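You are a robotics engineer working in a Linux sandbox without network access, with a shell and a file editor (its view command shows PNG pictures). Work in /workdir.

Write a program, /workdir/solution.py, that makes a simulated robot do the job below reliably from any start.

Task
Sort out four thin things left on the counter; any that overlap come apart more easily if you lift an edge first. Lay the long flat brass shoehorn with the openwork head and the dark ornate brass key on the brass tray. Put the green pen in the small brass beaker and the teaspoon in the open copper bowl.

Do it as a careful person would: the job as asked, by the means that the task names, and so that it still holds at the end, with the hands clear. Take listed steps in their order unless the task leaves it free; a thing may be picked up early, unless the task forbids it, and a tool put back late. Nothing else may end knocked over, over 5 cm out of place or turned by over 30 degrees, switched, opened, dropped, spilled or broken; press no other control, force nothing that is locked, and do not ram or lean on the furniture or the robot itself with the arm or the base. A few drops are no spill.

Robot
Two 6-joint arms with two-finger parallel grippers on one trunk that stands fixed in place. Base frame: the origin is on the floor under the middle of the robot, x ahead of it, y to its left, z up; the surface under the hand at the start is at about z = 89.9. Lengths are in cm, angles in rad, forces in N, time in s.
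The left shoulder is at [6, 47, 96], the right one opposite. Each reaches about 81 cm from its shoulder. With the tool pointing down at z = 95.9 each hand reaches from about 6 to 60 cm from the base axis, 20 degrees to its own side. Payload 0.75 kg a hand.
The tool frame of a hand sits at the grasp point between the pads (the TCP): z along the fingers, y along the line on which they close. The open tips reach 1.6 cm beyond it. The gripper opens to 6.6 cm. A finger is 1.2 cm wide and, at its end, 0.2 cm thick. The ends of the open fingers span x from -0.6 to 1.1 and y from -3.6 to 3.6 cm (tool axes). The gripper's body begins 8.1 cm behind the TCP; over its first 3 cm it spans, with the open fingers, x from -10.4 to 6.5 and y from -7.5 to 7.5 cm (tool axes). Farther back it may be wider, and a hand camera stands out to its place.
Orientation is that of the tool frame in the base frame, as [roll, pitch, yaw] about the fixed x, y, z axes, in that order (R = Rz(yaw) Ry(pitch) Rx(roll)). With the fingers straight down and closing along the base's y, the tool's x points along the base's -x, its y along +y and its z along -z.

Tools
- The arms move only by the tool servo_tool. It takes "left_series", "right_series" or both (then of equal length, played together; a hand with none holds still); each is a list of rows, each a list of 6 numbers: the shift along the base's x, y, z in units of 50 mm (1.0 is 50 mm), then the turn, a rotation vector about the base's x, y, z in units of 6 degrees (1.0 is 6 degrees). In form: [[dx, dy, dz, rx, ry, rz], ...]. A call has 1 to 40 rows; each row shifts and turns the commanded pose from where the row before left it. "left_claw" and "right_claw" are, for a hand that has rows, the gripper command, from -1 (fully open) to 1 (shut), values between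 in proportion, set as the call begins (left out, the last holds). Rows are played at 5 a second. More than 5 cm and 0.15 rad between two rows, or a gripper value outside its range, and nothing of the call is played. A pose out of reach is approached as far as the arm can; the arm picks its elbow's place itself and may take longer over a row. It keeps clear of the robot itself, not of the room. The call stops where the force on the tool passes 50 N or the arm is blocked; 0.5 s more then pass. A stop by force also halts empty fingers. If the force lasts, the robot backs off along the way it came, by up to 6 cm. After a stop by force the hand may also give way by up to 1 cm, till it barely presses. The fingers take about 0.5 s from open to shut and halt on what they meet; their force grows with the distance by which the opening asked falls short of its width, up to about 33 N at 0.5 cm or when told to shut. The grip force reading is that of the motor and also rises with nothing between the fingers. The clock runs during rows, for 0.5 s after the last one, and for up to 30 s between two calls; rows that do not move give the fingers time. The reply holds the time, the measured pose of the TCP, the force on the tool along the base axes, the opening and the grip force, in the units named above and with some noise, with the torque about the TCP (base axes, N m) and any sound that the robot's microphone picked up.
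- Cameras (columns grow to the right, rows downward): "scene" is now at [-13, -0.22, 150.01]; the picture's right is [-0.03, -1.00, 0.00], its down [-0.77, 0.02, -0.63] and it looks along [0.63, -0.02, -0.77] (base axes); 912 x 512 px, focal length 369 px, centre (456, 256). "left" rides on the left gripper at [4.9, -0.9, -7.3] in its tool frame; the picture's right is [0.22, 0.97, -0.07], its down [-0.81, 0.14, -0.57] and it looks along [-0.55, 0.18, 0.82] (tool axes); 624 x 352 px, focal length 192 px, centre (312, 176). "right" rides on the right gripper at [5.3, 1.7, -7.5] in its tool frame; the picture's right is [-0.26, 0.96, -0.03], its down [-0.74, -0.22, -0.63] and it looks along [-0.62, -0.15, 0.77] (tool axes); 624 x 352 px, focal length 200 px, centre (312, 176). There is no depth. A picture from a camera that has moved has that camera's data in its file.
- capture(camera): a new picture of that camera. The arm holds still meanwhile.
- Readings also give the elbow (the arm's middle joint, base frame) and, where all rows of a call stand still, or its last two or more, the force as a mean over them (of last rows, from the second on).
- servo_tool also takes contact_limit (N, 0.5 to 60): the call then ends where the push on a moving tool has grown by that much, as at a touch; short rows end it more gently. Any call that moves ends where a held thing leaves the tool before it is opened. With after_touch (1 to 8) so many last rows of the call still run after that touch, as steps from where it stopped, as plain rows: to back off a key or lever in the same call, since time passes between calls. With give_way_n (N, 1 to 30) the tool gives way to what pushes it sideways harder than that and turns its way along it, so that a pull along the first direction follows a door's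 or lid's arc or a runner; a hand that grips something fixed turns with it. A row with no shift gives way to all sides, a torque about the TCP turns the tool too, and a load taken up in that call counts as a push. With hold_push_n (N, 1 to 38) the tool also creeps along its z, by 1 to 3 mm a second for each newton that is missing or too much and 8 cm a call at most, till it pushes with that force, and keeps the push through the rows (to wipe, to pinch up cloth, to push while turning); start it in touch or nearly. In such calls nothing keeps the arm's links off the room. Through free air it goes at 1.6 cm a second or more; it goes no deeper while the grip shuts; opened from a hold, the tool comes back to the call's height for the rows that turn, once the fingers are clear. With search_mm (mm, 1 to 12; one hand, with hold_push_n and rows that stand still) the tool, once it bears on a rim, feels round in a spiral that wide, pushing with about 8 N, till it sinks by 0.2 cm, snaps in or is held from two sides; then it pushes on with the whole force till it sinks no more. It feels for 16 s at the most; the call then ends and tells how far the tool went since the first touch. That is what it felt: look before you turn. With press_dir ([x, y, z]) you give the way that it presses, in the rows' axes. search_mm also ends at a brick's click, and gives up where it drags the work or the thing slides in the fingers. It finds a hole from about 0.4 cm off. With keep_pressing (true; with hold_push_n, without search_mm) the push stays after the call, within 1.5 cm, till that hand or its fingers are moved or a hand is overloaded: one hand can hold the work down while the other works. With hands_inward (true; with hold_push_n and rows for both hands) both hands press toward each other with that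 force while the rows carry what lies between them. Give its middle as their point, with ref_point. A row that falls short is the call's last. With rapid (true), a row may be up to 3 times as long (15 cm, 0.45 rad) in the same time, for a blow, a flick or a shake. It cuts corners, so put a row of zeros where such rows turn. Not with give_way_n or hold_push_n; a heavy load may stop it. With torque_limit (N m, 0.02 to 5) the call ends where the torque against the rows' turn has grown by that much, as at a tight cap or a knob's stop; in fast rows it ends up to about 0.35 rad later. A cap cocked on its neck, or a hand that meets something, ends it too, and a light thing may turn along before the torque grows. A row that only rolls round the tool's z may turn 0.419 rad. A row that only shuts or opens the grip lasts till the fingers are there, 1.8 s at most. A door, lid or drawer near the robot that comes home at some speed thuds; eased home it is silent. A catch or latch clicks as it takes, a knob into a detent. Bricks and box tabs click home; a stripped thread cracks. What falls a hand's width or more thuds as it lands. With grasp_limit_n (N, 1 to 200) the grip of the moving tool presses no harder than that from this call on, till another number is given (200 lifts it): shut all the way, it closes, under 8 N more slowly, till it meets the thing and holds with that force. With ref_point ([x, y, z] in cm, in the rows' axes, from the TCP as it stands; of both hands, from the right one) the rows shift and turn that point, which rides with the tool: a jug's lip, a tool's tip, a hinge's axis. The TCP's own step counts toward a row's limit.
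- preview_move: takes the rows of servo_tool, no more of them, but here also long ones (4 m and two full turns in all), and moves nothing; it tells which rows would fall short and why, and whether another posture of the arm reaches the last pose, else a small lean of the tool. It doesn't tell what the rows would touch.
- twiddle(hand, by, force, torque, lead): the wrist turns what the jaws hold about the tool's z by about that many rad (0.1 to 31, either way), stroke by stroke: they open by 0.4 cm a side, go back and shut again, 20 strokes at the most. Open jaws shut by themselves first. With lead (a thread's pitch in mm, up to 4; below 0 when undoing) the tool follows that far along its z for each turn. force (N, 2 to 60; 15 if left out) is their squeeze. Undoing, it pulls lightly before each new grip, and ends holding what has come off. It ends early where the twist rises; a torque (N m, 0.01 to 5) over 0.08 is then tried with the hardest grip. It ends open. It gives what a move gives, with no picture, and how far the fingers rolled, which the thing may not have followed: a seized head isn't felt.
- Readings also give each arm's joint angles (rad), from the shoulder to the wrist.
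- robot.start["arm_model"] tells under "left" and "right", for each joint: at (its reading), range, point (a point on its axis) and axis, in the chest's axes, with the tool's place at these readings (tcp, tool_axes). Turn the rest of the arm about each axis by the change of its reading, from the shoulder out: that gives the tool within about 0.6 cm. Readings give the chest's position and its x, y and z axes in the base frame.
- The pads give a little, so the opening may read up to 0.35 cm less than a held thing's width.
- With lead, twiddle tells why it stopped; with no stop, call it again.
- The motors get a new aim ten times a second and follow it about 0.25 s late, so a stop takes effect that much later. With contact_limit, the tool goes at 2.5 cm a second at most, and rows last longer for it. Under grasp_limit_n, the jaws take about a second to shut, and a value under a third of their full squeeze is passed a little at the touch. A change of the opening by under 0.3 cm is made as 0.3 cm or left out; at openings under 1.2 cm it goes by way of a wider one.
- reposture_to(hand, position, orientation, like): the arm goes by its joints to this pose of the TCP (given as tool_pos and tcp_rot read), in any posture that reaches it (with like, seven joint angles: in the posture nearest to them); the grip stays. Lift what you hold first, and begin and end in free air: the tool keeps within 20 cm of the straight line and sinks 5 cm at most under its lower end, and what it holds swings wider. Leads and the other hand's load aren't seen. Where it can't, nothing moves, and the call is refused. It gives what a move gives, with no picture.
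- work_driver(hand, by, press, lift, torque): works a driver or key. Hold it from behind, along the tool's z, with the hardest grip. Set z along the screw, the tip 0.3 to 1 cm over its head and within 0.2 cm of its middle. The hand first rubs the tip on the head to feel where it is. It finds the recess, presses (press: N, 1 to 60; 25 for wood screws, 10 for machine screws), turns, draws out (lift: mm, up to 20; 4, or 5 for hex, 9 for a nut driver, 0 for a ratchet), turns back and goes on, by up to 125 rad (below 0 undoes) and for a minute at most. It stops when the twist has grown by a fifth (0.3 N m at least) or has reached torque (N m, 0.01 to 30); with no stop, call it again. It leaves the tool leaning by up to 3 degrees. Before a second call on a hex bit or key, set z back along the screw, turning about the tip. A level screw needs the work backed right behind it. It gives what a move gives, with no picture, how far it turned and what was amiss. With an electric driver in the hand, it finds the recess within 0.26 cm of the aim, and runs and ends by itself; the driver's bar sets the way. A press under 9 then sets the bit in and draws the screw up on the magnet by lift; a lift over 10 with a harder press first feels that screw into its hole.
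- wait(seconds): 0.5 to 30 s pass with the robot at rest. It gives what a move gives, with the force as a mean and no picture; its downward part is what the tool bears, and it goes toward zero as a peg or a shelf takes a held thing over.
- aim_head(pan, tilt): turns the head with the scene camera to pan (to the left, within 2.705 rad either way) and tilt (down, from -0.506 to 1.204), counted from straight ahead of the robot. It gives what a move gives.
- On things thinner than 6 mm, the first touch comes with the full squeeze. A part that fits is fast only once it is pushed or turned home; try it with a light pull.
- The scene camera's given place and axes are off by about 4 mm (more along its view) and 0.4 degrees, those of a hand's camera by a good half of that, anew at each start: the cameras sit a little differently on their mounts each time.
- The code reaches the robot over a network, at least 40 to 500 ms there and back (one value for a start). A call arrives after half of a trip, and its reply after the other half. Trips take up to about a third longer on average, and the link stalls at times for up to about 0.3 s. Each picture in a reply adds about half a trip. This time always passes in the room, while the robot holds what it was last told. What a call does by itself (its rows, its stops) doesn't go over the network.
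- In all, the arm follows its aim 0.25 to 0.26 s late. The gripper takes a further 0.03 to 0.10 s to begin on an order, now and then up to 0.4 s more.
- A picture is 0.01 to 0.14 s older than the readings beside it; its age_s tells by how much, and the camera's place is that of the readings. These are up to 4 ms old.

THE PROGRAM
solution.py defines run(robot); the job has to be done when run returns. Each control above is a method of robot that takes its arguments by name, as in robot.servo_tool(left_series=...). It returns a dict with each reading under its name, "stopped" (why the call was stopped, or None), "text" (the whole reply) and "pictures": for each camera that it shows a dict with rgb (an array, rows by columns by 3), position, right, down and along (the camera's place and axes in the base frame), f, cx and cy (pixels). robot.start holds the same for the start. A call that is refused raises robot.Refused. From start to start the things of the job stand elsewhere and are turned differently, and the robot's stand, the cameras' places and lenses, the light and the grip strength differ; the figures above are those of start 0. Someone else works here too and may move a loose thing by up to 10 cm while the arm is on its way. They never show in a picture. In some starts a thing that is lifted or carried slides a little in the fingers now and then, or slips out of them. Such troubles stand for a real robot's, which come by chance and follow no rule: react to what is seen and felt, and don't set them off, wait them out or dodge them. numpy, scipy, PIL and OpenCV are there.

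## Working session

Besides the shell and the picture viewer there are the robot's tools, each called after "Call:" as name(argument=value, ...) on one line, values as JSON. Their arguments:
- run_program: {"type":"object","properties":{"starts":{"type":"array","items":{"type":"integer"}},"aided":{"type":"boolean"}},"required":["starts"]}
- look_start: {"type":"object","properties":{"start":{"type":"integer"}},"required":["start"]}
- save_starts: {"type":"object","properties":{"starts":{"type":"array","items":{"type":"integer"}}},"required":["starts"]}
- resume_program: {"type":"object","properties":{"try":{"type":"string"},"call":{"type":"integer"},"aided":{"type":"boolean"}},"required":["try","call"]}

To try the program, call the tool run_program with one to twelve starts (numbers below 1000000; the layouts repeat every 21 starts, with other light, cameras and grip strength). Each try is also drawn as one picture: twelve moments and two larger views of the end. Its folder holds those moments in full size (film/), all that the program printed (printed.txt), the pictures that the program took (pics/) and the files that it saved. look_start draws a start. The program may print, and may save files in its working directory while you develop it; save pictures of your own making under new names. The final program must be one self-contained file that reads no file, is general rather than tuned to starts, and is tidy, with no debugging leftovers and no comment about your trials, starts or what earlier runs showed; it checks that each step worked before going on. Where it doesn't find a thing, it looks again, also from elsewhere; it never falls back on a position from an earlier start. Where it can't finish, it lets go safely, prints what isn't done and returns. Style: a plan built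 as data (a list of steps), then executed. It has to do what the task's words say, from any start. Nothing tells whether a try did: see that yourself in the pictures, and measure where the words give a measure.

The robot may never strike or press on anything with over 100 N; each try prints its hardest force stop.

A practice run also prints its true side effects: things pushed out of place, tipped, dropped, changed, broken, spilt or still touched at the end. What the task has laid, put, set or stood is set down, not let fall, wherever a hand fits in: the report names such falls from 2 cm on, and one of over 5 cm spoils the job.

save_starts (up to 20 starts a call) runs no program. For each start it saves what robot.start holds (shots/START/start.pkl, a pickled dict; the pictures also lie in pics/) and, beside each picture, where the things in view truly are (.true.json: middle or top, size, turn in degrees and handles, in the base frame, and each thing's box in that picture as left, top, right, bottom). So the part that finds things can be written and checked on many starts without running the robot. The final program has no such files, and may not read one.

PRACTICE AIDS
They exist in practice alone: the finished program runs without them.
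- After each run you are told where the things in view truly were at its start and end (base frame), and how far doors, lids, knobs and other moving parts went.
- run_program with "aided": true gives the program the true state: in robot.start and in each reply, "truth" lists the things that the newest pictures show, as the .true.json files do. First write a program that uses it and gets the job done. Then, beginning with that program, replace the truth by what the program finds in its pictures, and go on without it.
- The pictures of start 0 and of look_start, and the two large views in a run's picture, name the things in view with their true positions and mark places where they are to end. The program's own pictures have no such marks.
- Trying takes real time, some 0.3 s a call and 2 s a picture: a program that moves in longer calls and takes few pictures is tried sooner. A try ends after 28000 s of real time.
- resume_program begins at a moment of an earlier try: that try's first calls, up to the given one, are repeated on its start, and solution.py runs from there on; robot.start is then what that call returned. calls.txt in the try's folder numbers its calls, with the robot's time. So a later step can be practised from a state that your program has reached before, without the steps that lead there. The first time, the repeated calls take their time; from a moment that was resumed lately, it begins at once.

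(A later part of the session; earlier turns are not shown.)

Call:
run_program(starts=[1,2,3,4,6,16], aided=true)

```text
start 1: the program ran to its end; ended at 257 s after 190 calls; force stops 0; side effects: teaspoon was let fall 3 cm into its place; picture: runs/005_start1/film.png
truly, at the start (base frame, cm): brass big key middle [49.1, -23.4, 89.7], turned -83.0 degrees; tarnished brass tray middle [67.7, -24.6, 90.2], turned -85.0 degrees; teaspoon middle [54.2, -9.2, 90.2], turned -83.0 degrees; copper weighing bowl middle [64.8, 2.1, 92.0], turned 83.0 degrees; brass shoehorn middle [48.2, -11.1, 89.7], turned -3.0 degrees; pen middle [34.4, 16.5, 90.0], turned -87.0 degrees; brass beaker middle [58.8, 22.2, 93.2], turned 84.0 degrees
truly, at the end (base frame, cm): brass big key middle [43.8, -22.7, 89.7], turned -75.0 degrees; tarnished brass tray middle [66.0, -24.6, 90.2], turned -87.0 degrees; teaspoon middle [65.4, 6.1, 93.5], turned -138.0 degrees; copper weighing bowl middle [64.8, 2.1, 92.0], turned 83.0 degrees; brass shoehorn middle [66.4, -24.1, 90.3], turned -27.0 degrees; pen middle [59.0, 20.2, 96.7], turned 106.0 degrees; brass beaker middle [58.8, 22.1, 93.2], turned 84.0 degrees; coin middle [51.3, 64.0, 89.6], turned -83.0 degrees; gift card middle [31.7, 75.2, 89.5], turned -3.0 degrees; coin middle [55.2, 65.0, 89.6], turned -83.0 degrees
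truly, parts that move: counter kettle bail turns from 0 (shut) to 70 (open) degrees: 0 at the start, 0 to 0 on the way, 0 at the end; left hot plate heat dial turns from 210 (shut) to 0 (open) degrees: 210 at the start, 210 to 210 on the way, 210 at the end; right stock cupboard door turns from 0 (shut) to 108 (open) degrees: 0 at the start, 0 to 0 on the way, 0 at the end; left stock cupboard door turns from 0 (shut) to 108 (open) degrees: 0 at the start, 0 to 0 on the way, 0 at the end; counter pressure cooker yoke turns from 0 (shut) to 70 (open) degrees: 0 at the start, 0 to 0 on the way, 0 at the end; counter clamp spindle slides from 0 (shut) to 16 (open) mm: -0 at the start, -0 to -0 on the way, -0 at the end; counter pressure cooker clamp screw turns from 0 (shut) to 1080 (open) degrees: -0 at the start, -0 to -0 on the way, -0 at the end
hand): the held thing left the tool; the commanded pose is now the measured one
  setback t 135.3 w 0.0 sag 0.0 in tool [ 1.59 -0.38  3.03] yaw -75.0 tilt 89 z 0.2 [-0.2  0.6] | [0. 0.] 0
pen left beaker cost 1.0 grip -2.6 lean -7 cant 0 expect [-2.31  0.    1.48]
  touch 1 dz 0.09 t 154.2 w 3.07 sag -1.3 in tool [-2.36 -0.02  1.56] yaw -87.0 tilt 0 z 0.5 [0. 1.] | [0. 0.] 0
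  shut t 155.8 w 0.9 sag -1.3 in tool [-2.38  0.05  1.5 ] yaw -85.0 tilt 32 z 0.6 [-0.2  1.4] | [0. 0.] 0
  lift t 158.9 w 0.9 sag 1.2 in tool [-2.44  0.15  1.55] yaw -85.0 tilt 35 z 3.7 [2.7 4.7] | [0. 0.] 0
  setback stopped in row 4 (left hand): the held thing left the tool; the commanded pose is now the measured one
  setback t 161.0 w 0.0 sag 0.0 in tool [ 0.8   0.03 10.76] yaw -85.0 tilt 36 z 0.5 [-0.2  1.3] | [0. 0.] 0
pen left beaker cost 1.0 grip -2.6 lean -7 cant 0 expect [-2.31  0.    1.48]
  touch 1 dz 0.11 t 179.2 w 3.28 sag -1.3 in tool [-2.35 -0.07  1.63] yaw -85.0 tilt 36 z 0.5 [-0.2  1.3] | [0. 0.] 0
  shut t 180.8 w 0.9 sag -1.3 in tool [-2.27  0.05  1.63] yaw -83.0 tilt 36 z 0.5 [-0.2  1.3] | [0. 0.] 0
  lift t 183.9 w 0.88 sag 1.1 in tool [-2.29  0.13  1.58] yaw -83.0 tilt 38 z 3.6 [2.6 4.5] | [0. 0.] 0
  above t 193.0 w 0.88 sag 0.0 in tool [-2.69  0.01  1.75] yaw 107.0 tilt 72 z 16.0 [ 9.1 22.9] | [0. 0.] 0
  down 0 dz 0.13 t 200.6 w 0.88 sag -0.7 in tool [-2.62  0.19  1.75] yaw 106.0 tilt 72 z 7.7 [ 0.8 14.6] | [0. 0.] 0
  open t 202.1 w 2.18 sag -0.3 in tool [-2.39  0.09  2.39] yaw 106.0 tilt 64 z 7.2 [ 0.7 13.6] | [ 0.  -0.1] 0
  away t 208.3 w 3.47 sag 2.2 in tool [-6.07 -0.33 11.31] yaw 106.0 tilt 64 z 7.2 [ 0.7 13.6] | [ 0.  -0.1] 0
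teaspoon right bowl cost 11.2 grip 0.3 lean -0 cant -21 expect [-0.05  0.11  1.16]
  touch 1 dz -0.14 t 228.6 w 2.43 sag -0.8 in tool [-0.08  0.13  1.11] yaw -83.0 tilt 0 z 0.7 [0.  1.4] | [0. 0.] 0
  shut t 230.2 w 0.19 sag -0.3 in tool [-0.08  0.16  0.29] yaw -97.0 tilt 61 z 1.0 [-1.   2.9] | [0. 0.] 0
  lift t 233.3 w 0.18 sag 1.2 in tool [-0.11  0.23  0.18] yaw -98.0 tilt 62 z 5.6 [3.4 7.7] | [0. 0.] 0
  above t 240.9 w 0.19 sag 1.5 in tool [0.04 2.04 0.16] yaw -152.0 tilt 90 z 13.2 [ 6.4 20. ] | [0. 0.] 0
  down 0 dz 0.12 t 244.7 w 0.18 sag 2.5 in tool [0.07 2.38 0.15] yaw -151.0 tilt 90 z 7.3 [ 0.4 14.2] | [0. 0.] 0
  open t 246.8 w 1.68 sag 2.6 in tool [1.61 3.6  4.18] yaw -138.0 tilt 34 z 4.0 [-0.5  8.6] | [0. 0.] 0
  away t 251.6 w 1.68 sag 3.7 in tool [ 5.29  3.98 10.83] yaw -138.0 tilt 34 z 4.0 [-0.5  8.6] | [0. 0.] 0

start 2: the program ran to its end; ended at 196 s after 146 calls; force stops 0; side effects: teaspoon was let fall 3 cm into its place; picture: runs/005_start2/film.png
truly, at the start (base frame, cm): brass big key middle [44.0, -12.4, 90.2], turned -85.0 degrees; tarnished brass tray middle [61.0, -12.7, 90.7], turned -97.0 degrees; teaspoon middle [49.6, 1.6, 90.7], turned -85.0 degrees; copper weighing bowl middle [56.5, 10.4, 92.5], turned -80.0 degrees; brass shoehorn middle [43.4, -0.1, 90.2], turned -5.0 degrees; pen middle [37.0, 25.6, 90.5], turned -71.0 degrees; brass beaker middle [58.0, 21.9, 93.7], turned 89.0 degrees
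truly, at the end (base frame, cm): brass big key middle [56.7, -9.0, 90.5], turned -37.0 degrees; tarnished brass tray middle [58.9, -13.7, 90.7], turned -97.0 degrees; teaspoon middle [58.7, 11.0, 93.6], turned -146.0 degrees; copper weighing bowl middle [56.5, 10.4, 92.5], turned -80.0 degrees; brass shoehorn middle [59.4, -13.3, 90.8], turned -37.0 degrees; pen middle [57.8, 19.9, 97.0], turned 86.0 degrees; brass beaker middle [58.0, 21.9, 93.7], turned 89.0 degrees; coin middle [49.3, 74.8, 90.1], turned 95.0 degrees; coin middle [53.2, 75.7, 90.1], turned -85.0 degrees; shop scale tare button middle [71.0, 51.1, 96.4], slid to -0.0 (shut 0.0, open 0.2); card reader enter key middle [51.8, 79.9, 92.4], slid to -0.0 (shut 0.0, open 0.2)
truly, parts that move: card reader enter key slides from 0 (shut) to 2 (open) mm: -0 at the start, -0 to -0 on the way, -0 at the end; shop scale tare button slides from 0 (shut) to 2 (open) mm: -0 at the start, -0 to -0 on the way, -0 at the end; counter kettle bail turns from 0 (shut) to 70 (open) degrees: 0 at the start, 0 to 0 on the way, 0 at the end; left hot plate heat dial turns from 210 (shut) to 0 (open) degrees: 210 at the start, 210 to 210 on the way, 210 at the end; right stock cupboard door turns from 0 (shut) to 108 (open) degrees: 0 at the start, 0 to 0 on the way, 0 at the end; left stock cupboard door turns from 0 (shut) to 108 (open) degrees: 0 at the start, 0 to 0 on the way, 0 at the end; counter pressure cooker yoke turns from 0 (shut) to 70 (open) degrees: 0 at the start, 0 to 0 on the way, 0 at the end; counter clamp spindle slides from 0 (shut) to 16 (open) mm: -0 at the start, -0 to -0 on the way, -0 at the end
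t tray cost 2.4 grip -0.2 lean -28 cant 0 expect [0.31 0.   1.55]
  touch 1 dz 0.13 t 67.8 w 2.69 sag -0.8 in tool [ 0.46 -0.02  1.73] yaw -83.0 tilt 89 z 0.2 [-0.2  0.6] | [0. 0.] 0
  shut t 69.4 w 0.71 sag -0.9 in tool [ 0.43 -0.23  1.78] yaw -88.0 tilt 89 z 0.2 [-0.3  0.7] | [0. 0.] 0
  lift t 72.7 w 0.71 sag 2.3 in tool [ 0.46 -0.15  1.8 ] yaw -89.0 tilt 86 z 3.2 [2.5 3.9] | [0. 0.] 0
  above t 78.3 w 0.71 sag 0.5 in tool [ 0.63 -0.    1.63] yaw -38.0 tilt 87 z 3.9 [3.1 4.7] | [0. 0.] 0
  down 1 dz 0.07 t 86.8 w 0.7 sag -0.9 in tool [ 0.65 -0.02  1.68] yaw -38.0 tilt 89 z 0.5 [0. 1.] | [-0.3  0. ] 0
  open t 89.3 w 1.8 sag -0.9 in tool [ 0.62 -0.12  1.7 ] yaw -38.0 tilt 89 z 0.5 [0.1 0.9] | [-0.3 -0.1] 0
  away t 94.3 w 1.8 sag 3.4 in tool [ 2.64 -0.08  8.46] yaw -37.0 tilt 89 z 0.5 [0.1 0.9] | [-1.1 -0.5] 0
pen left beaker cost 1.1 grip -2.6 lean -0 cant 0 expect [-2.35  0.    1.1 ]
  touch 1 dz 0.09 t 111.8 w 3.25 sag -1.5 in tool [-2.31 -0.03  1.21] yaw -71.0 tilt 0 z 0.5 [0. 1.] | [0. 0.] 0
  shut t 113.4 w 1.1 sag -1.5 in tool [-2.31 -0.    1.19] yaw -74.0 tilt 1 z 0.5 [-0.1  1. ] | [0. 0.] 0
  lift t 116.5 w 1.1 sag 0.8 in tool [-2.3   0.07  1.22] yaw -73.0 tilt 2 z 3.7 [3.  4.5] | [0. 0.] 0
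  above t 125.5 w 1.09 sag 0.3 in tool [-2.97  0.25  2.03] yaw 89.0 tilt 66 z 15.5 [ 8.9 22.2] | [0. 0.] 0
  down 1 dz 0.26 t 133.4 w 1.05 sag -0.7 in tool [-2.95  0.58  1.89] yaw 85.0 tilt 64 z 7.4 [ 0.8 14. ] | [0. 0.] 0
  open t 135.2 w 2.14 sag -0.3 in tool [-2.86  0.15  1.96] yaw 86.0 tilt 58 z 7.0 [ 0.7 13.4] | [0. 0.] 0
  away t 141.5 w 3.45 sag 2.3 in tool [-6.67  0.03 10.4 ] yaw 86.0 tilt 58 z 7.0 [ 0.7 13.4] | [0. 0.] 0
teaspoon left bowl cost 4.1 grip 0.3 lean 13 cant -21 expect [-0.11  0.11  1.21]
  touch 1 dz -0.05 t 165.8 w 2.41 sag -0.8 in tool [-0.11  0.17  1.24] yaw -85.0 tilt 1 z 0.7 [-0.1  1.4] | [0. 0.] 0
  shut t 167.4 w 0.14 sag -0.4 in tool [0.05 0.39 0.31] yaw -99.0 tilt 71 z 1.0 [-1.1  3. ] | [0. 0.] 0
  lift t 170.6 w 0.14 sag 0.6 in tool [-0.01  0.41  0.31] yaw -98.0 tilt 64 z 6.2 [4.2 8.1] | [0. 0.] 0
  above t 175.8 w 0.1 sag 2.9 in tool [-0.31 -0.43 -0.32] yaw -131.0 tilt 71 z 12.8 [ 6.8 18.9] | [0. 0.] 0
  down 0 dz 0.01 t 183.3 w 0.1 sag 0.8 in tool [-0.13 -0.49 -0.36] yaw -129.0 tilt 69 z 7.1 [ 1.1 13.2] | [0. 0.] 0
  open t 185.1 w 1.72 sag 0.7 in tool [ 1.58 -0.83  3.5 ] yaw -146.0 tilt 33 z 3.6 [-0.7  8. ] | [0. 0.] 0
  away t 189.9 w 1.72 sag 2.7 in tool [ 3.72  0.9  11.15] yaw -146.0 tilt 33 z 3.6 [-0.7  8. ] | [0. 0.] 0

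start 3: the program ran to its end; ended at 210 s after 153 calls; force stops 0; side effects: none; picture: runs/005_start3/film.png
truly, at the start (base frame, cm): brass big key middle [41.5, -16.3, 90.5], turned -91.0 degrees; tarnished brass tray middle [59.7, -17.6, 91.0], turned -95.0 degrees; teaspoon middle [48.5, -2.9, 90.9], turned -91.0 degrees; copper weighing bowl middle [60.2, 2.9, 92.7], turned -29.0 degrees; brass shoehorn middle [42.2, -4.0, 90.5], turned -11.0 degrees; pen middle [33.6, 2.2, 90.7], turned -119.0 degrees; brass beaker middle [50.4, 19.3, 94.0], turned -9.0 degrees; coin middle [55.8, 69.9, 90.3], turned -91.0 degrees
truly, at the end (base frame, cm): brass big key middle [56.0, -13.4, 90.8], turned -32.0 degrees; tarnished brass tray middle [58.5, -18.0, 91.0], turned -95.0 degrees; teaspoon middle [62.0, 3.9, 93.9], turned -152.0 degrees; copper weighing bowl middle [60.2, 2.9, 92.7], turned -29.0 degrees; brass shoehorn middle [59.0, -17.6, 91.0], turned -35.0 degrees; pen middle [52.3, 19.9, 97.4], turned -158.0 degrees; brass beaker middle [50.4, 19.3, 94.0], turned -9.0 degrees; mug middle [63.4, -57.7, 95.0], turned 109.0 degrees; guarantee card middle [61.8, -36.2, 90.3], turned -1.0 degrees; coin middle [55.8, 69.9, 90.3], turned -91.0 degrees; steel teapot lid middle [62.2, -72.7, 101.5], turned 29.0 degrees; gift card middle [38.0, 83.8, 90.3], turned -11.0 degrees; coin middle [59.8, 70.4, 90.3], turned -91.0 degrees; top right unit drawer middle [50.0, -65.5, 78.1], slid to 0.0 (shut 0.0, open 47.5)
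truly, parts that move: counter kettle bail turns from 0 (shut) to 70 (open) degrees: 0 at the start, 0 to 0 on the way, 0 at the end; right stock cupboard door turns from 0 (shut) to 108 (open) degrees: 0 at the start, 0 to 0 on the way, 0 at the end; left hot plate heat dial turns from 210 (shut) to 0 (open) degrees: 210 at the start, 210 to 210 on the way, 210 at the end; right hot plate heat dial turns from 210 (shut) to 0 (open) degrees: 210 at the start, 210 to 210 on the way, 210 at the end; top right unit drawer slides from 0 (shut) to 475 (open) mm: 0 at the start, 0 to 0 on the way, 0 at the end; shop scale tare button slides from 0 (shut) to 2 (open) mm: -0 at the start, -0 to -0 on the way, -0 at the end; counter pressure cooker yoke turns from 0 (shut) to 70 (open) degrees: 0 at the start, 0 to 0 on the way, 0 at the end; counter clamp spindle slides from 0 (shut) to 16 (open) mm: -0 at the start, -0 to -0 on the way, -0 at the end
 | [0. 0.] 0
key right tray cost 1.1 grip -0.2 lean -21 cant 0 expect [0.23 0.   1.52]
  touch 1 dz 0.00 t 82.7 w 2.63 sag -1.1 in tool [0.32 0.03 1.49] yaw -73.0 tilt 89 z 0.3 [-0.1  0.6] | [0. 0.] 0
  shut t 84.3 w 0.75 sag -1.0 in tool [0.33 0.25 1.45] yaw -76.0 tilt 89 z 0.3 [-0.1  0.7] | [0. 0.] 0
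  lift t 87.8 w 0.75 sag 1.8 in tool [0.4  0.22 1.52] yaw -76.0 tilt 87 z 3.5 [2.9 4.1] | [0. 0.] 0
  above t 93.3 w 0.7 sag 0.2 in tool [0.25 0.06 1.47] yaw -35.0 tilt 89 z 4.1 [3.5 4.8] | [0. 0.] 0
  down 1 dz -0.22 t 103.2 w 0.7 sag -0.7 in tool [0.24 0.09 1.39] yaw -33.0 tilt 89 z 0.6 [0.1 1.1] | [0.  0.1] 0
  open t 106.1 w 1.79 sag -0.7 in tool [0.22 0.   1.41] yaw -33.0 tilt 89 z 0.6 [0.2 0.9] | [0.  0.1] 0
  away t 111.2 w 1.79 sag 2.6 in tool [ 1.77 -0.08  9.64] yaw -32.0 tilt 89 z 0.6 [0.2 0.9] | [-0.5 -0.2] 0
pen left beaker cost 1.0 grip -2.6 lean 7 cant 0 expect [ 2.81 -0.    1.48]
  touch 1 dz 0.50 t 130.2 w 3.22 sag -0.9 in tool [2.68 0.06 1.95] yaw -119.0 tilt 0 z 0.5 [0. 1.] | [0. 0.] 0
  shut t 131.9 w 1.07 sag -0.9 in tool [2.77 0.16 1.95] yaw -125.0 tilt 3 z 0.5 [0.  1.1] | [0. 0.] 0
  lift t 134.9 w 1.07 sag 0.5 in tool [ 2.85 -0.02  1.86] yaw -124.0 tilt 4 z 3.6 [3.  4.1] | [0. 0.] 0
  above t 142.4 w 1.04 sag 2.7 in tool [ 2.39 -0.4   0.51] yaw -165.0 tilt 70 z 16.8 [ 9.9 23.6] | [0. 0.] 0
  down 0 dz 0.09 t 150.7 w 1.04 sag -0.1 in tool [ 2.33 -0.77  0.58] yaw -159.0 tilt 70 z 8.9 [ 2.  15.7] | [0. 0.] 0
  open t 152.4 w 2.16 sag -0.1 in tool [ 3.3  -0.63  2.35] yaw -158.0 tilt 59 z 7.2 [ 0.8 13.5] | [0. 0.] 0
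  away t 158.3 w 3.46 sag 2.2 in tool [ 6.42 -0.88 10.69] yaw -158.0 tilt 59 z 7.2 [ 0.8 13.5] | [0. 0.] 0
teaspoon right bowl cost 6.0 grip 0.3 lean -14 cant -14 expect [0.   0.07 1.25]
  touch 1 dz -0.17 t 180.0 w 2.34 sag -0.9 in tool [0.03 0.11 1.17] yaw -91.0 tilt 0 z 0.7 [0.  1.4] | [0. 0.] 0
  shut t 181.7 w 0.47 sag -0.7 in tool [0.06 0.11 1.02] yaw -92.0 tilt 2 z 0.7 [0.  1.5] | [0. 0.] 0
  lift t 183.7 w 0.47 sag 0.3 in tool [0.07 0.05 1.06] yaw -92.0 tilt 3 z 3.7 [2.9 4.6] | [0. 0.] 0
  above t 191.0 w 0.44 sag 0.5 in tool [-0.04 -0.1   0.99] yaw -153.0 tilt 53 z 12.0 [ 5.9 18.1] | [0. 0.] 0
  down 0 dz -0.22 t 196.4 w 0.44 sag 0.1 in tool [-0.   -0.1   0.95] yaw -153.0 tilt 53 z 6.2 [ 0.1 12.3] | [0. 0.] 0
  open t 198.6 w 1.64 sag 0.1 in tool [ 2.04 -0.04  2.56] yaw -152.0 tilt 31 z 3.7 [-0.6  7.9] | [0. 0.] 0
  away t 203.7 w 1.64 sag 2.6 in tool [ 5.82 -0.3   9.5 ] yaw -152.0 tilt 31 z 3.7 [-0.6  7.9] | [0. 0.] 0

start 4: the program ran to its end; ended at 234 s after 177 calls; force stops 0; side effects: teaspoon was let fall 3 cm into its place; picture: runs/005_start4/film.png
truly, at the start (base frame, cm): brass big key middle [42.9, -20.0, 90.5], turned -89.0 degrees; tarnished brass tray middle [61.6, -21.5, 91.0], turned -89.0 degrees; teaspoon middle [49.3, -6.3, 91.0], turned -89.0 degrees; copper weighing bowl middle [59.2, 4.2, 92.7], turned 7.0 degrees; brass shoehorn middle [43.1, -7.7, 90.5], turned -9.0 degrees; pen middle [28.9, 0.7, 90.7], turned -83.0 degrees; brass beaker middle [54.0, 28.2, 94.0], turned 165.0 degrees
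truly, at the end (base frame, cm): brass big key middle [57.9, -18.0, 90.8], turned 177.0 degrees; tarnished brass tray middle [61.2, -21.7, 91.0], turned -89.0 degrees; teaspoon middle [61.3, 3.1, 94.0], turned 180.0 degrees; copper weighing bowl middle [59.2, 4.2, 92.7], turned 7.0 degrees; brass shoehorn middle [61.4, -21.6, 91.1], turned -29.0 degrees; pen middle [55.8, 29.3, 97.3], turned -150.0 degrees; brass beaker middle [54.1, 28.2, 94.0], turned 165.0 degrees; coin middle [53.5, 66.8, 90.4], turned -89.0 degrees; gift card middle [35.2, 79.9, 90.3], turned -9.0 degrees; coin middle [57.5, 67.4, 90.4], turned -89.0 degrees; guarantee card middle [64.0, -39.0, 90.4], turned 1.0 degrees; mug middle [66.5, -60.4, 95.0], turned 111.0 degrees
truly, parts that move: counter kettle bail turns from 0 (shut) to 70 (open) degrees: 0 at the start, 0 to 0 on the way, 0 at the end; right stock cupboard door turns from 0 (shut) to 108 (open) degrees: 0 at the start, 0 to 0 on the way, 0 at the end; left hot plate heat dial turns from 210 (shut) to 0 (open) degrees: 210 at the start, 210 to 210 on the way, 210 at the end; counter pressure cooker yoke turns from 0 (shut) to 70 (open) degrees: 0 at the start, 0 to 0 on the way, 0 at the end; counter clamp spindle slides from 0 (shut) to 16 (open) mm: -0 at the start, -0 to -0 on the way, -0 at the end; shop scale tare button slides from 0 (shut) to 2 (open) mm: -0 at the start, -0 to -0 on the way, -0 at the end; card reader enter key slides from 0 (shut) to 2 (open) mm: -0 at the start, -0 to -0 on the way, -0 at the end; card reader cancel key slides from 0 (shut) to 2 (open) mm: -0 at the start, -0 to -0 on the way, -0 at the end
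0.9 in tool [ 1.04 -0.3   2.05] yaw 177.0 tilt 89 z 0.6 [0.2 1. ] | [0. 0.] 0
  away t 107.0 w 1.8 sag 2.2 in tool [ 1.53 -0.58  7.5 ] yaw 177.0 tilt 89 z 0.6 [0.2 1. ] | [0. 0.] 0
pen left beaker cost 0.9 grip -2.6 lean -7 cant 0 expect [-2.31  0.    1.48]
  touch 1 dz 0.05 t 123.9 w 3.17 sag -0.9 in tool [-2.26 -0.06  1.43] yaw -83.0 tilt 0 z 0.6 [0.  1.1] | [0. 0.] 0
  shut t 125.5 w 0.86 sag -1.0 in tool [-2.31 -1.07  1.73] yaw -83.0 tilt 65 z 0.4 [-0.3  1.2] | [0. 0.] 0
  lift t 128.4 w 0.86 sag 1.1 in tool [-2.27 -1.04  1.69] yaw -82.0 tilt 64 z 3.7 [2.7 4.7] | [0. 0.] 0
  above t 135.9 w 0.86 sag 0.5 in tool [-0.96  0.45 -0.06] yaw -113.0 tilt 86 z 17.9 [10.9 25. ] | [0. 0.] 0
  down 0 dz -0.24 t 142.7 w 0.86 sag -0.0 in tool [-1.32  0.62 -0.07] yaw -112.0 tilt 81 z 9.3 [ 2.2 16.3] | [0. 0.] 0
  open t 144.8 w 2.16 sag 0.1 in tool [-2.45  1.04  2.3 ] yaw -147.0 tilt 58 z 7.1 [ 0.8 13.5] | [0.1 0. ] 0
  away t 149.6 w 3.45 sag 0.1 in tool [-6.25  1.29 11.18] yaw -150.0 tilt 58 z 7.1 [ 0.8 13.4] | [0.1 0. ] 0
teaspoon left bowl cost 5.4 grip -2.2 lean 34 cant -14 expect [ 1.87 -0.04  2.52]
  touch 1 dz -0.35 t 174.0 w 2.35 sag -0.6 in tool [ 2.01 -0.08  2.21] yaw -88.0 tilt 13 z 0.8 [-0.3  1.8] | [0. 0.] 0
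  shut t 175.6 w 0.55 sag -0.4 in tool [2.46 0.83 1.99] yaw -89.0 tilt 3 z 0.8 [0.  1.5] | [0. 0.] 0
  lift t 178.7 w 0.53 sag 2.1 in tool [2.42 0.83 1.99] yaw -90.0 tilt 1 z 5.0 [4.2 5.8] | [0. 0.] 0
  setback stopped in row 6 (left hand): the held thing left the tool; the commanded pose is now the measured one
  setback t 180.7 w 0.0 sag 0.0 in tool [-5.74  4.48  8.53] yaw -111.0 tilt 13 z 0.8 [-0.3  1.8] | [0. 0.] 0
teaspoon left bowl cost 4.7 grip 0.3 lean 13 cant -21 expect [-0.11  0.11  1.21]
  touch 1 dz -0.29 t 204.6 w 2.42 sag -0.7 in tool [-0.    0.12  0.92] yaw -111.0 tilt 13 z 0.8 [-0.3  1.8] | [0. 0.] 0
  shut t 206.2 w 0.26 sag -0.6 in tool [0.32 0.57 0.44] yaw -115.0 tilt 62 z 1.1 [-0.9  3. ] | [0. 0.] 0
  lift t 209.2 w 0.22 sag 0.9 in tool [0.34 0.58 0.44] yaw -114.0 tilt 61 z 5.7 [3.8 7.5] | [0. 0.] 0
  above t 217.1 w 0.18 sag 1.9 in tool [-0.75 -1.31 -0.44] yaw -168.0 tilt 72 z 15.1 [ 8.5 21.8] | [0. 0.] 0
  down 0 dz 0.12 t 223.4 w 0.18 sag 1.4 in tool [-0.51 -1.75 -0.53] yaw -169.0 tilt 72 z 8.5 [ 1.8 15.1] | [0. 0.] 0
  open t 224.9 w 1.67 sag 1.4 in tool [ 1.26 -0.6   3.97] yaw 180.0 tilt 31 z 3.8 [-0.5  8.1] | [0. 0.] 0
  away t 229.5 w 1.67 sag 2.0 in tool [ 4.02  1.22 11.85] yaw 180.0 tilt 31 z 3.8 [-0.5  8.1] | [0. 0.] 0

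start 6: the program ran to its end; ended at 231 s after 177 calls; force stops 0; side effects: none; picture: runs/005_start6/film.png
truly, at the start (base frame, cm): brass big key middle [44.9, -18.5, 90.4], turned -86.0 degrees; tarnished brass tray middle [62.6, -17.8, 90.9], turned -97.0 degrees; teaspoon middle [50.6, -4.5, 90.9], turned -86.0 degrees; copper weighing bowl middle [60.1, 5.8, 92.7], turned -133.0 degrees; brass shoehorn middle [44.5, -6.2, 90.5], turned -6.0 degrees; pen middle [33.5, 20.5, 90.7], turned 128.0 degrees; brass beaker middle [56.1, 18.8, 93.9], turned 72.0 degrees
truly, at the end (base frame, cm): brass big key middle [58.8, -12.7, 90.7], turned -32.0 degrees; tarnished brass tray middle [61.3, -17.7, 90.9], turned -96.0 degrees; teaspoon middle [60.5, 8.7, 94.0], turned -81.0 degrees; copper weighing bowl middle [60.1, 5.8, 92.7], turned -133.0 degrees; brass shoehorn middle [61.7, -17.3, 91.0], turned -36.0 degrees; pen middle [57.9, 19.8, 97.2], turned -153.0 degrees; brass beaker middle [56.1, 18.8, 93.9], turned 72.0 degrees; coin middle [50.9, 68.7, 90.3], turned -86.0 degrees; coin middle [54.8, 69.5, 90.3], turned 94.0 degrees; gift card middle [31.9, 80.8, 90.2], turned -6.0 degrees
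truly, parts that move: counter kettle bail turns from 0 (shut) to 70 (open) degrees: 0 at the start, 0 to 0 on the way, 0 at the end; left hot plate heat dial turns from 210 (shut) to 0 (open) degrees: 210 at the start, 210 to 210 on the way, 210 at the end; right stock cupboard door turns from 0 (shut) to 108 (open) degrees: 0 at the start, 0 to 0 on the way, 0 at the end; left stock cupboard door turns from 0 (shut) to 108 (open) degrees: 0 at the start, 0 to 0 on the way, 0 at the end; counter pressure cooker yoke turns from 0 (shut) to 70 (open) degrees: 0 at the start, 0 to 0 on the way, 0 at the end; counter clamp spindle slides from 0 (shut) to 16 (open) mm: -0 at the start, -0 to -0 on the way, -0 at the end; counter pressure cooker clamp screw turns from 0 (shut) to 1080 (open) degrees: -0 at the start, -0 to -0 on the way, -0 at the end; shop scale tare button slides from 0 (shut) to 2 (open) mm: -0 at the start, -0 to -0 on the way, -0 at the end
.1  0.6] | [0. 0.] 0
key right tray cost 2.2 grip -0.2 lean -28 cant 0 expect [0.31 0.   1.55]
  touch 1 dz -0.15 t 106.8 w 2.69 sag -1.3 in tool [0.38 0.08 1.46] yaw -81.0 tilt 89 z 0.2 [-0.2  0.6] | [0. 0.] 0
  shut t 108.3 w 0.76 sag -1.3 in tool [0.45 0.93 1.45] yaw -85.0 tilt 89 z 0.2 [-0.1  0.6] | [0. 0.] 0
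  lift t 111.6 w 0.76 sag 2.0 in tool [0.31 0.85 1.41] yaw -85.0 tilt 88 z 3.7 [3.1 4.3] | [0. 0.] 0
  above t 117.7 w 0.76 sag 0.4 in tool [0.16 0.21 1.83] yaw -37.0 tilt 87 z 4.1 [3.4 4.8] | [0. 0.] 0
  down 1 dz -0.00 t 126.8 w 0.76 sag -0.9 in tool [0.16 0.31 1.76] yaw -36.0 tilt 88 z 0.6 [0.1 1.1] | [-0.2  0. ] 0
  open t 128.5 w 1.68 sag -0.8 in tool [0.15 0.43 1.85] yaw -35.0 tilt 89 z 0.5 [0.2 0.9] | [-0.4  0.1] 0
  away t 133.4 w 1.77 sag 3.0 in tool [2.05 0.64 9.22] yaw -32.0 tilt 89 z 0.5 [0.1 0.9] | [-1.   0.2] 0
pen left beaker cost 1.0 grip -2.6 lean 7 cant 0 expect [ 2.81 -0.    1.48]
  touch 1 dz -0.06 t 150.1 w 3.17 sag -1.3 in tool [2.9  0.01 1.38] yaw 128.0 tilt 0 z 0.5 [0. 1.] | [0. 0.] 0
  shut t 151.7 w 1.13 sag -1.2 in tool [ 2.97 -0.03  1.34] yaw 132.0 tilt 2 z 0.5 [0. 1.] | [0. 0.] 0
  lift t 154.7 w 1.1 sag 1.1 in tool [ 2.95 -0.05  1.38] yaw 130.0 tilt 4 z 4.0 [3.1 4.9] | [0. 0.] 0
  above t 162.8 w 1.1 sag 0.0 in tool [2.95 0.52 2.18] yaw -151.0 tilt 68 z 16.0 [ 9.3 22.8] | [0. 0.] 0
  down 0 dz 0.10 t 169.2 w 1.1 sag -0.4 in tool [2.9  0.71 2.13] yaw -150.0 tilt 68 z 7.7 [ 1.  14.5] | [0. 0.] 0
  open t 170.9 w 2.21 sag -0.3 in tool [3.43 0.09 2.55] yaw -153.0 tilt 58 z 7.0 [ 0.7 13.4] | [0. 0.] 0
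  away t 175.8 w 3.5 sag 2.0 in tool [ 6.19  0.01 11.07] yaw -153.0 tilt 58 z 7.0 [ 0.7 13.4] | [0. 0.] 0
teaspoon left bowl cost 8.0 grip -2.2 lean 27 cant -14 expect [ 2.05 -0.04  2.29]
  touch 1 dz -0.07 t 198.0 w 2.44 sag -0.6 in tool [ 2.08 -0.    2.28] yaw -86.0 tilt 0 z 0.7 [0.  1.4] | [0. 0.] 0
  shut t 199.6 w 0.62 sag -0.4 in tool [ 2.11 -0.24  2.16] yaw -86.0 tilt 0 z 0.7 [0.  1.4] | [0. 0.] 0
  lift t 202.5 w 0.62 sag 0.2 in tool [ 2.15 -0.19  2.2 ] yaw -87.0 tilt 1 z 4.7 [3.9 5.5] | [0. 0.] 0
  above t 208.4 w 0.62 sag 1.8 in tool [2.27 0.63 3.02] yaw -77.0 tilt 71 z 11.8 [ 5.2 18.5] | [0. 0.] 0
  down 0 dz 0.10 t 217.4 w 0.62 sag -0.2 in tool [2.12 0.66 2.9 ] yaw -77.0 tilt 69 z 5.7 [-0.8 12.2] | [0. 0.] 0
  open t 219.5 w 1.73 sag 0.2 in tool [2.44 1.64 4.13] yaw -81.0 tilt 32 z 3.8 [-0.6  8.2] | [0. 0.] 0
  away t 224.2 w 1.73 sag 2.4 in tool [ 5.    4.14 11.46] yaw -81.0 tilt 32 z 3.8 [-0.6  8.2] | [0. 0.] 0

start 16: the program ran to its end; ended at 190 s after 145 calls; force stops 0; side effects: teaspoon was let fall 3 cm into its place; picture: runs/005_start16/film.png
truly, at the start (base frame, cm): brass big key middle [44.8, -15.1, 90.7], turned -96.0 degrees; tarnished brass tray middle [63.2, -19.2, 91.2], turned -96.0 degrees; teaspoon middle [53.0, -2.5, 91.1], turned -96.0 degrees; copper weighing bowl middle [61.5, 4.5, 92.9], turned -98.0 degrees; brass shoehorn middle [46.7, -2.9, 90.7], turned -16.0 degrees; pen middle [48.6, 19.6, 90.9], turned -1.0 degrees; brass beaker middle [62.8, 19.6, 94.2], turned -91.0 degrees
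truly, at the end (base frame, cm): brass big key middle [59.2, -14.1, 91.0], turned -33.0 degrees; tarnished brass tray middle [61.6, -19.2, 91.2], turned -95.0 degrees; teaspoon middle [63.3, 6.5, 94.2], turned -146.0 degrees; copper weighing bowl middle [61.6, 4.4, 92.9], turned -97.0 degrees; brass shoehorn middle [61.8, -18.8, 91.3], turned -35.0 degrees; pen middle [64.3, 18.2, 97.5], turned 134.0 degrees; brass beaker middle [62.7, 19.6, 94.2], turned -91.0 degrees; mug middle [62.8, -58.4, 95.2], turned 104.0 degrees; guarantee card middle [63.2, -36.8, 90.6], turned -6.0 degrees; top right unit drawer middle [48.7, -64.9, 78.3], slid to 0.0 (shut 0.0, open 47.5); steel teapot middle [60.1, -73.2, 95.9], turned 24.0 degrees
truly, parts that move: top right unit drawer slides from 0 (shut) to 475 (open) mm: 0 at the start, 0 to 0 on the way, 0 at the end; counter kettle bail turns from 0 (shut) to 70 (open) degrees: 0 at the start, 0 to 0 on the way, 0 at the end; left hot plate heat dial turns from 210 (shut) to 0 (open) degrees: 210 at the start, 210 to 210 on the way, 210 at the end; right stock cupboard door turns from 0 (shut) to 108 (open) degrees: 0 at the start, 0 to 0 on the way, 0 at the end; right hot plate heat dial turns from 210 (shut) to 0 (open) degrees: 210 at the start, 210 to 210 on the way, 210 at the end; shop scale tare button slides from 0 (shut) to 2 (open) mm: -0 at the start, -0 to -0 on the way, -0 at the end; left stock cupboard door turns from 0 (shut) to 108 (open) degrees: 0 at the start, 0 to 0 on the way, 0 at the end; counter pressure cooker yoke turns from 0 (shut) to 70 (open) degrees: 0 at the start, 0 to 0 on the way, 0 at the end
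st 2.1 grip -0.2 lean -28 cant 0 expect [0.31 0.   1.55]
  touch 1 dz -0.22 t 67.2 w 2.66 sag -1.4 in tool [0.32 0.09 1.3 ] yaw -95.0 tilt 89 z 0.3 [-0.1  0.6] | [0. 0.] 0
  shut t 68.8 w 0.79 sag -1.4 in tool [0.36 0.93 1.33] yaw -101.0 tilt 89 z 0.3 [-0.1  0.7] | [0. 0.] 0
  lift t 72.0 w 0.79 sag 1.9 in tool [0.26 0.72 1.28] yaw -101.0 tilt 88 z 3.7 [3.1 4.2] | [0. 0.] 0
  above t 78.5 w 0.79 sag 0.3 in tool [0.06 0.22 1.87] yaw -40.0 tilt 87 z 4.1 [3.5 4.8] | [0. 0.] 0
  down 1 dz -0.04 t 88.6 w 0.77 sag -1.2 in tool [0.01 0.38 1.79] yaw -35.0 tilt 89 z 0.6 [0.1 1.1] | [-0.2  0. ] 0
  open t 90.3 w 1.7 sag -1.2 in tool [-0.01  0.47  1.82] yaw -35.0 tilt 89 z 0.6 [0.2 0.9] | [-0.4  0.2] 0
  away t 95.3 w 1.78 sag 3.0 in tool [1.91 0.79 9.07] yaw -33.0 tilt 89 z 0.6 [0.2 0.9] | [-1.1  0.2] 0
pen left beaker cost 0.8 grip -2.6 lean -14 cant 0 expect [-2.22  0.    1.85]
  touch 1 dz 0.18 t 110.8 w 3.24 sag -0.9 in tool [-2.15  0.07  2.04] yaw -1.0 tilt 0 z 0.5 [0. 1.] | [0. 0.] 0
  shut t 112.3 w 1.08 sag -0.9 in tool [-2.25  0.19  1.96] yaw -1.0 tilt 4 z 0.6 [0.  1.2] | [0. 0.] 0
  lift t 115.2 w 1.08 sag 1.6 in tool [-2.2   0.14  2.04] yaw -2.0 tilt 3 z 3.6 [2.9 4.4] | [0. 0.] 0
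  above t 123.7 w 1.08 sag 0.4 in tool [-2.26 -0.51  1.6 ] yaw 134.0 tilt 68 z 16.2 [ 9.4 22.9] | [0. 0.] 0
  down 0 dz 0.05 t 129.5 w 1.08 sag 1.5 in tool [-2.27 -0.64  1.62] yaw 136.0 tilt 67 z 8.1 [ 1.4 14.8] | [-0.1  0. ] 0
  open t 131.8 w 2.16 sag 1.5 in tool [-2.37 -0.06  3.14] yaw 134.0 tilt 58 z 7.1 [ 0.8 13.4] | [-0.1  0. ] 0
  away t 136.6 w 3.48 sag 1.9 in tool [-5.24 -0.07 12.26] yaw 134.0 tilt 58 z 7.1 [ 0.8 13.4] | [-0.1  0. ] 0
teaspoon left bowl cost 11.8 grip 0.3 lean 26 cant -21 expect [-0.19  0.11  1.19]
  touch 1 dz -0.00 t 160.2 w 2.45 sag -0.8 in tool [-0.19  0.13  1.18] yaw -96.0 tilt 1 z 0.8 [0.  1.5] | [0. 0.] 0
  shut t 161.7 w 0.46 sag -0.5 in tool [-0.15 -0.1   0.94] yaw -99.0 tilt 9 z 0.8 [-0.2  1.7] | [0. 0.] 0
  lift t 164.6 w 0.19 sag 0.5 in tool [0.03 0.12 0.59] yaw -106.0 tilt 68 z 5.2 [3.2 7.2] | [0. 0.] 0
  above t 170.4 w 0.19 sag 0.6 in tool [0.18 0.88 0.94] yaw -136.0 tilt 70 z 12.5 [ 5.6 19.3] | [0. 0.] 0
  down 0 dz -0.00 t 176.5 w 0.19 sag -0.1 in tool [0.06 1.04 0.95] yaw -134.0 tilt 69 z 6.4 [-0.5 13.2] | [ 0.1 -0.1] 0
  open t 179.3 w 1.68 sag -0.2 in tool [0.89 2.31 3.57] yaw -146.0 tilt 35 z 3.8 [-0.7  8.4] | [ 0.1 -0.1] 0
  away t 184.2 w 1.68 sag 2.7 in tool [ 3.64  4.25 10.88] yaw -146.0 tilt 35 z 3.8 [-0.7  8.4] | [ 0.1 -0.1] 0
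```

```bash
cd /workdir && for s in 1 3 4 6; do echo == $s; sed '/^pen/,$d' runs/005_start$s/printed.txt | cut -c1-130; done
```

```text
== 1
shoehorn right tray cost 3.5 grip 2.2 lean 28 cant 0 expect [1.98 0.   2.44]
  touch 1 dz 0.59 t 23.5 w 2.85 sag -0.6 in tool [ 1.56 -0.21  3.03] yaw -3.0 tilt 89 z 0.2 [-0.4  0.8] | [0. 0.] 0
  shut t 25.1 w 0.72 sag -0.6 in tool [ 1.45 -0.31  2.96] yaw -3.0 tilt 89 z 0.2 [-0.4  0.9] | [0. 0.] 0
  lift t 28.2 w 0.72 sag 2.1 in tool [ 1.51 -0.22  2.94] yaw -4.0 tilt 89 z 2.8 [2.  3.6] | [0. 0.] 0
  above t 31.7 w 0.72 sag 0.3 in tool [ 1.81 -0.31  2.63] yaw -27.0 tilt 91 z 3.9 [2.9 4.9] | [0. 0.] 0
  down 1 dz 0.26 t 40.1 w 0.72 sag -0.9 in tool [ 1.77 -0.41  2.5 ] yaw -27.0 tilt 89 z 0.8 [-0.3  1.8] | [-0.6  0.1] 0
  open t 41.6 w 1.87 sag -0.9 in tool [ 2.25 -0.92  2.79] yaw -27.0 tilt 91 z 0.8 [0.1 1.5] | [-0.9  0.3] 0
  away t 46.5 w 1.92 sag 2.9 in tool [ 0.91 -1.72  9.74] yaw -27.0 tilt 91 z 0.8 [0.2 1.4] | [-1.7  0. ] 0
key right tray cost 2.5 grip -0.2 lean -28 cant 0 expect [0.31 0.   1.55]
  touch 1 dz -0.29 t 69.3 w 2.53 sag -1.2 in tool [0.35 0.2  1.32] yaw -81.0 tilt 89 z 0.2 [-0.2  0.6] | [0. 0.] 0
  shut t 70.9 w 0.7 sag -1.2 in tool [0.25 1.05 1.42] yaw -86.0 tilt 89 z 0.2 [-0.2  0.6] | [0. 0.] 0
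  setback stopped in row 6 (right hand): the held thing left the tool; the commanded pose is now the measured one
  setback t 73.1 w 0.0 sag 0.0 in tool [1.16 0.05 2.76] yaw -81.0 tilt 89 z 0.2 [-0.2  0.6] | [0. 0.] 0
key right tray cost 2.5 grip -0.2 lean -28 cant 0 expect [0.31 0.   1.55]
  setback moved at hover
  setback t 85.1 w 2.59 sag -0.3 in tool [3.83 4.66 3.5 ] yaw -66.0 tilt 89 z 0.2 [-0.2  0.6] | [0. 0.] 0
key right tray cost 2.5 grip -0.2 lean -28 cant 0 expect [0.31 0.   1.55]
  touch 1 dz -0.17 t 106.3 w 2.54 sag -1.4 in tool [0.43 0.21 1.42] yaw -66.0 tilt 89 z 0.2 [-0.2  0.6] | [0. 0.] 0
  shut t 107.9 w 0.72 sag -1.5 in tool [0.24 1.07 1.57] yaw -73.0 tilt 89 z 0.2 [-0.2  0.6] | [0. 0.] 0
  setback stopped in row 6 (right hand): the held thing left the tool; the commanded pose is now the measured one
  setback t 110.1 w 0.0 sag 0.0 in tool [ 1.36 -0.91  2.67] yaw -74.0 tilt 89 z 0.2 [-0.2  0.6] | [0. 0.] 0
key right tray cost 2.5 grip -0.2 lean -28 cant 0 expect [0.31 0.   1.55]
  touch 1 dz -0.24 t 131.3 w 2.51 sag -1.4 in tool [0.38 0.23 1.36] yaw -76.0 tilt 89 z 0.2 [-0.2  0.6] | [0. 0.] 0
  shut t 132.9 w 0.7 sag -1.4 in tool [0.23 1.11 1.48] yaw -77.0 tilt 89 z 0.2 [-0.2  0.6] | [0. 0.] 0
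  setback stopped in row 6 (right hand): the held thing left the tool; the commanded pose is now the measured one
  setback t 135.3 w 0.0 sag 0.0 in tool [ 1.59 -0.38  3.03] yaw -75.0 tilt 89 z 0.2 [-0.2  0.6] | [0. 0.] 0
== 3
shoehorn right tray cost 1.0 grip 2.2 lean -21 cant 0 expect [-1.65  0.    2.19]
  touch 1 dz -0.21 t 21.9 w 2.76 sag -0.9 in tool [-1.66  0.    2.04] yaw -11.0 tilt 89 z 0.3 [-0.3  0.9] | [0. 0.] 0
  shut t 23.5 w 0.73 sag -0.9 in tool [-1.71  0.06  2.03] yaw -11.0 tilt 89 z 0.3 [-0.3  0.9] | [0. 0.] 0
  lift t 27.0 w 0.73 sag 1.8 in tool [-1.69  0.04  1.98] yaw -10.0 tilt 88 z 3.9 [3.1 4.7] | [0. 0.] 0
  above t 32.5 w 0.7 sag 1.2 in tool [-1.57  0.03  2.01] yaw -33.0 tilt 89 z 4.1 [3.  5.2] | [0. 0.] 0
  down 1 dz 0.06 t 43.7 w 0.7 sag -0.8 in tool [-1.57 -0.05  2.08] yaw -34.0 tilt 89 z 0.9 [-0.3  2.1] | [0.  0.1] 0
  open t 46.5 w 1.9 sag -0.8 in tool [-1.96 -0.18  2.37] yaw -35.0 tilt 91 z 0.8 [0.  1.7] | [0.1 0.1] 0
  away t 51.5 w 1.9 sag 2.5 in tool [-0.27  0.18 10.46] yaw -35.0 tilt 90 z 0.8 [0.3 1.4] | [-0.7 -0.2] 0
key right tray cost 1.1 grip -0.2 lean -21 cant 0 expect [0.23 0.   1.52]
  setback moved at hover
  setback t 62.2 w 2.6 sag -0.7 in tool [1.93 6.57 4.9 ] yaw -73.0 tilt 89 z 0.3 [-0.1  0.6] | [0. 0.] 0
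key right tray cost 1.1 grip -0.2 lean -21 cant 0 expect [0.23 0.   1.52]
  touch 1 dz 0.00 t 82.7 w 2.63 sag -1.1 in tool [0.32 0.03 1.49] yaw -73.0 tilt 89 z 0.3 [-0.1  0.6] | [0. 0.] 0
  shut t 84.3 w 0.75 sag -1.0 in tool [0.33 0.25 1.45] yaw -76.0 tilt 89 z 0.3 [-0.1  0.7] | [0. 0.] 0
  lift t 87.8 w 0.75 sag 1.8 in tool [0.4  0.22 1.52] yaw -76.0 tilt 87 z 3.5 [2.9 4.1] | [0. 0.] 0
  above t 93.3 w 0.7 sag 0.2 in tool [0.25 0.06 1.47] yaw -35.0 tilt 89 z 4.1 [3.5 4.8] | [0. 0.] 0
  down 1 dz -0.22 t 103.2 w 0.7 sag -0.7 in tool [0.24 0.09 1.39] yaw -33.0 tilt 89 z 0.6 [0.1 1.1] | [0.  0.1] 0
  open t 106.1 w 1.79 sag -0.7 in tool [0.22 0.   1.41] yaw -33.0 tilt 89 z 0.6 [0.2 0.9] | [0.  0.1] 0
  away t 111.2 w 1.79 sag 2.6 in tool [ 1.77 -0.08  9.64] yaw -32.0 tilt 89 z 0.6 [0.2 0.9] | [-0.5 -0.2] 0
== 4
shoehorn right tray cost 1.1 grip 2.2 lean -21 cant 0 expect [-1.65  0.    2.19]
  touch 1 dz 0.23 t 21.0 w 2.82 sag -0.7 in tool [-1.6  -0.1   2.47] yaw -9.0 tilt 89 z 0.3 [-0.3  0.9] | [0. 0.] 0
  shut t 22.6 w 0.75 sag -0.7 in tool [-1.59  0.11  2.45] yaw -6.0 tilt 89 z 0.3 [-0.3  1. ] | [0. 0.] 0
  lift t 25.5 w 0.75 sag 1.8 in tool [-1.58  0.14  2.41] yaw -5.0 tilt 88 z 2.9 [2.  3.8] | [0. 0.] 0
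  above t 30.0 w 0.75 sag 0.3 in tool [-1.53  0.12  2.42] yaw -25.0 tilt 89 z 3.8 [3.1 4.6] | [0. 0.] 0
  down 1 dz 0.37 t 37.5 w 0.73 sag -0.8 in tool [-1.61  0.14  2.36] yaw -27.0 tilt 91 z 1.0 [-0.1  2.1] | [0. 0.] 0
  open t 39.2 w 1.91 sag -0.5 in tool [-1.91 -0.26  2.22] yaw -29.0 tilt 90 z 0.9 [0.  1.7] | [ 0.  -0.1] 0
  away t 43.8 w 1.94 sag 1.5 in tool [-0.01 -0.1  10.45] yaw -29.0 tilt 89 z 0.9 [0.1 1.6] | [-0.4 -0.2] 0
key right tray cost 1.2 grip -0.2 lean -21 cant 0 expect [0.23 0.   1.52]
  touch 1 dz 0.10 t 61.3 w 2.53 sag -1.5 in tool [ 0.35 -0.12  1.58] yaw -89.0 tilt 89 z 0.3 [-0.1  0.7] | [0. 0.] 0
  shut t 62.9 w 0.73 sag -1.5 in tool [0.4  0.15 1.56] yaw -88.0 tilt 89 z 0.3 [-0.1  0.7] | [0. 0.] 0
  lift t 66.0 w 0.7 sag 1.0 in tool [0.35 0.17 1.55] yaw -91.0 tilt 87 z 3.9 [3.1 4.6] | [0. 0.] 0
  setback stopped in row 14 (right hand): the held thing left the tool; the commanded pose is now the measured one
  setback t 69.9 w 0.0 sag 0.0 in tool [3.87 0.79 3.99] yaw -62.0 tilt 98 z 1.2 [-0.1  2.5] | [0. 0.] 0
key right tray cost 1.1 grip -0.2 lean -21 cant 0 expect [0.23 0.   1.52]
  touch 1 dz 0.13 t 89.0 w 2.57 sag -2.0 in tool [-0.02  0.02  0.8 ] yaw -62.0 tilt 98 z 1.2 [-0.1  2.5] | [0. 0.] 0
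  shut t 90.5 w 0.84 sag -2.0 in tool [-0.17  0.24  0.87] yaw -65.0 tilt 98 z 1.2 [-0.1  2.5] | [0. 0.] 0
  lift t 93.7 w 0.84 sag 1.3 in tool [-0.24  0.17  0.85] yaw -65.0 tilt 95 z 4.5 [3.5 5.6] | [0. 0.] 0
  above t 98.0 w 0.2 sag -0.4 in tool [0.15 0.05 1.81] yaw 104.0 tilt 86 z 4.4 [1.4 7.4] | [0. 0.] 0
  down 1 dz 1.86 t 101.9 w 0.2 sag -2.1 in tool [0.08 0.08 1.77] yaw -122.0 tilt 102 z 2.4 [-1.2  6.1] | [0. 0.] 0
  open t 103.7 w 1.8 sag -0.9 in tool [ 1.04 -0.3   2.05] yaw 177.0 tilt 89 z 0.6 [0.2 1. ] | [0. 0.] 0
  away t 107.0 w 1.8 sag 2.2 in tool [ 1.53 -0.58  7.5 ] yaw 177.0 tilt 89 z 0.6 [0.2 1. ] | [0. 0.] 0
== 6
shoehorn right tray cost 1.8 grip 2.2 lean -28 cant 0 expect [-1.48  0.    2.44]
  touch 1 dz 0.22 t 23.4 w 2.9 sag -1.2 in tool [-1.37 -0.05  2.69] yaw -6.0 tilt 89 z 0.3 [-0.3  0.9] | [0. 0.] 0
  shut t 24.9 w 0.74 sag -1.2 in tool [-1.26  0.17  2.72] yaw -5.0 tilt 90 z 0.3 [-0.4  0.9] | [0. 0.] 0
  lift t 28.0 w 0.74 sag 2.2 in tool [-1.35  0.1   2.69] yaw -5.0 tilt 88 z 3.1 [2.2 3.9] | [0. 0.] 0
  above t 32.4 w 0.74 sag 0.3 in tool [-1.36  0.15  2.46] yaw -36.0 tilt 90 z 3.9 [3.2 4.5] | [0. 0.] 0
  down 1 dz 0.19 t 40.5 w 0.74 sag -0.8 in tool [-1.34  0.2   2.56] yaw -37.0 tilt 89 z 0.8 [-0.1  1.7] | [0. 0.] 0
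  open t 43.0 w 1.93 sag -0.8 in tool [-1.35  0.23  2.56] yaw -37.0 tilt 89 z 0.8 [-0.1  1.7] | [0. 0.] 0
  away t 47.9 w 1.93 sag 2.7 in tool [ 0.29 -0.4  10.24] yaw -38.0 tilt 89 z 0.8 [-0.2  1.8] | [-0.3 -0.1] 0
key right tray cost 2.2 grip -0.2 lean -28 cant 0 expect [0.31 0.   1.55]
  setback moved at hover
  setback t 58.3 w 2.6 sag -0.1 in tool [3.14 5.82 3.72] yaw -87.0 tilt 89 z 0.2 [-0.2  0.6] | [0. 0.] 0
key right tray cost 2.2 grip -0.2 lean -28 cant 0 expect [0.31 0.   1.55]
  touch 1 dz 0.13 t 79.3 w 2.62 sag -1.0 in tool [ 0.37 -0.07  1.78] yaw -80.0 tilt 89 z 0.2 [-0.2  0.6] | [0. 0.] 0
  shut t 80.9 w 0.0 sag -1.1 in tool [0.45 0.76 1.85] yaw -80.0 tilt 89 z 0.2 [-0.2  0.6] | [0. 0.] 0
  lift t 83.9 w 0.0 sag 1.8 in tool [1.94 0.55 4.55] yaw -81.0 tilt 89 z 0.2 [-0.1  0.6] | [0. 0.] 0
  setback missed
  setback t 83.9 w 0.0 sag 1.8 in tool [1.94 0.55 4.55] yaw -81.0 tilt 89 z 0.2 [-0.1  0.6] | [0. 0.] 0
key right tray cost 2.2 grip -0.2 lean -28 cant 0 expect [0.31 0.   1.55]
  touch 1 dz -0.15 t 106.8 w 2.69 sag -1.3 in tool [0.38 0.08 1.46] yaw -81.0 tilt 89 z 0.2 [-0.2  0.6] | [0. 0.] 0
  shut t 108.3 w 0.76 sag -1.3 in tool [0.45 0.93 1.45] yaw -85.0 tilt 89 z 0.2 [-0.1  0.6] | [0. 0.] 0
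  lift t 111.6 w 0.76 sag 2.0 in tool [0.31 0.85 1.41] yaw -85.0 tilt 88 z 3.7 [3.1 4.3] | [0. 0.] 0
  above t 117.7 w 0.76 sag 0.4 in tool [0.16 0.21 1.83] yaw -37.0 tilt 87 z 4.1 [3.4 4.8] | [0. 0.] 0
  down 1 dz -0.00 t 126.8 w 0.76 sag -0.9 in tool [0.16 0.31 1.76] yaw -36.0 tilt 88 z 0.6 [0.1 1.1] | [-0.2  0. ] 0
  open t 128.5 w 1.68 sag -0.8 in tool [0.15 0.43 1.85] yaw -35.0 tilt 89 z 0.5 [0.2 0.9] | [-0.4  0.1] 0
  away t 133.4 w 1.77 sag 3.0 in tool [2.05 0.64 9.22] yaw -32.0 tilt 89 z 0.5 [0.1 0.9] | [-1.   0.2] 0
```

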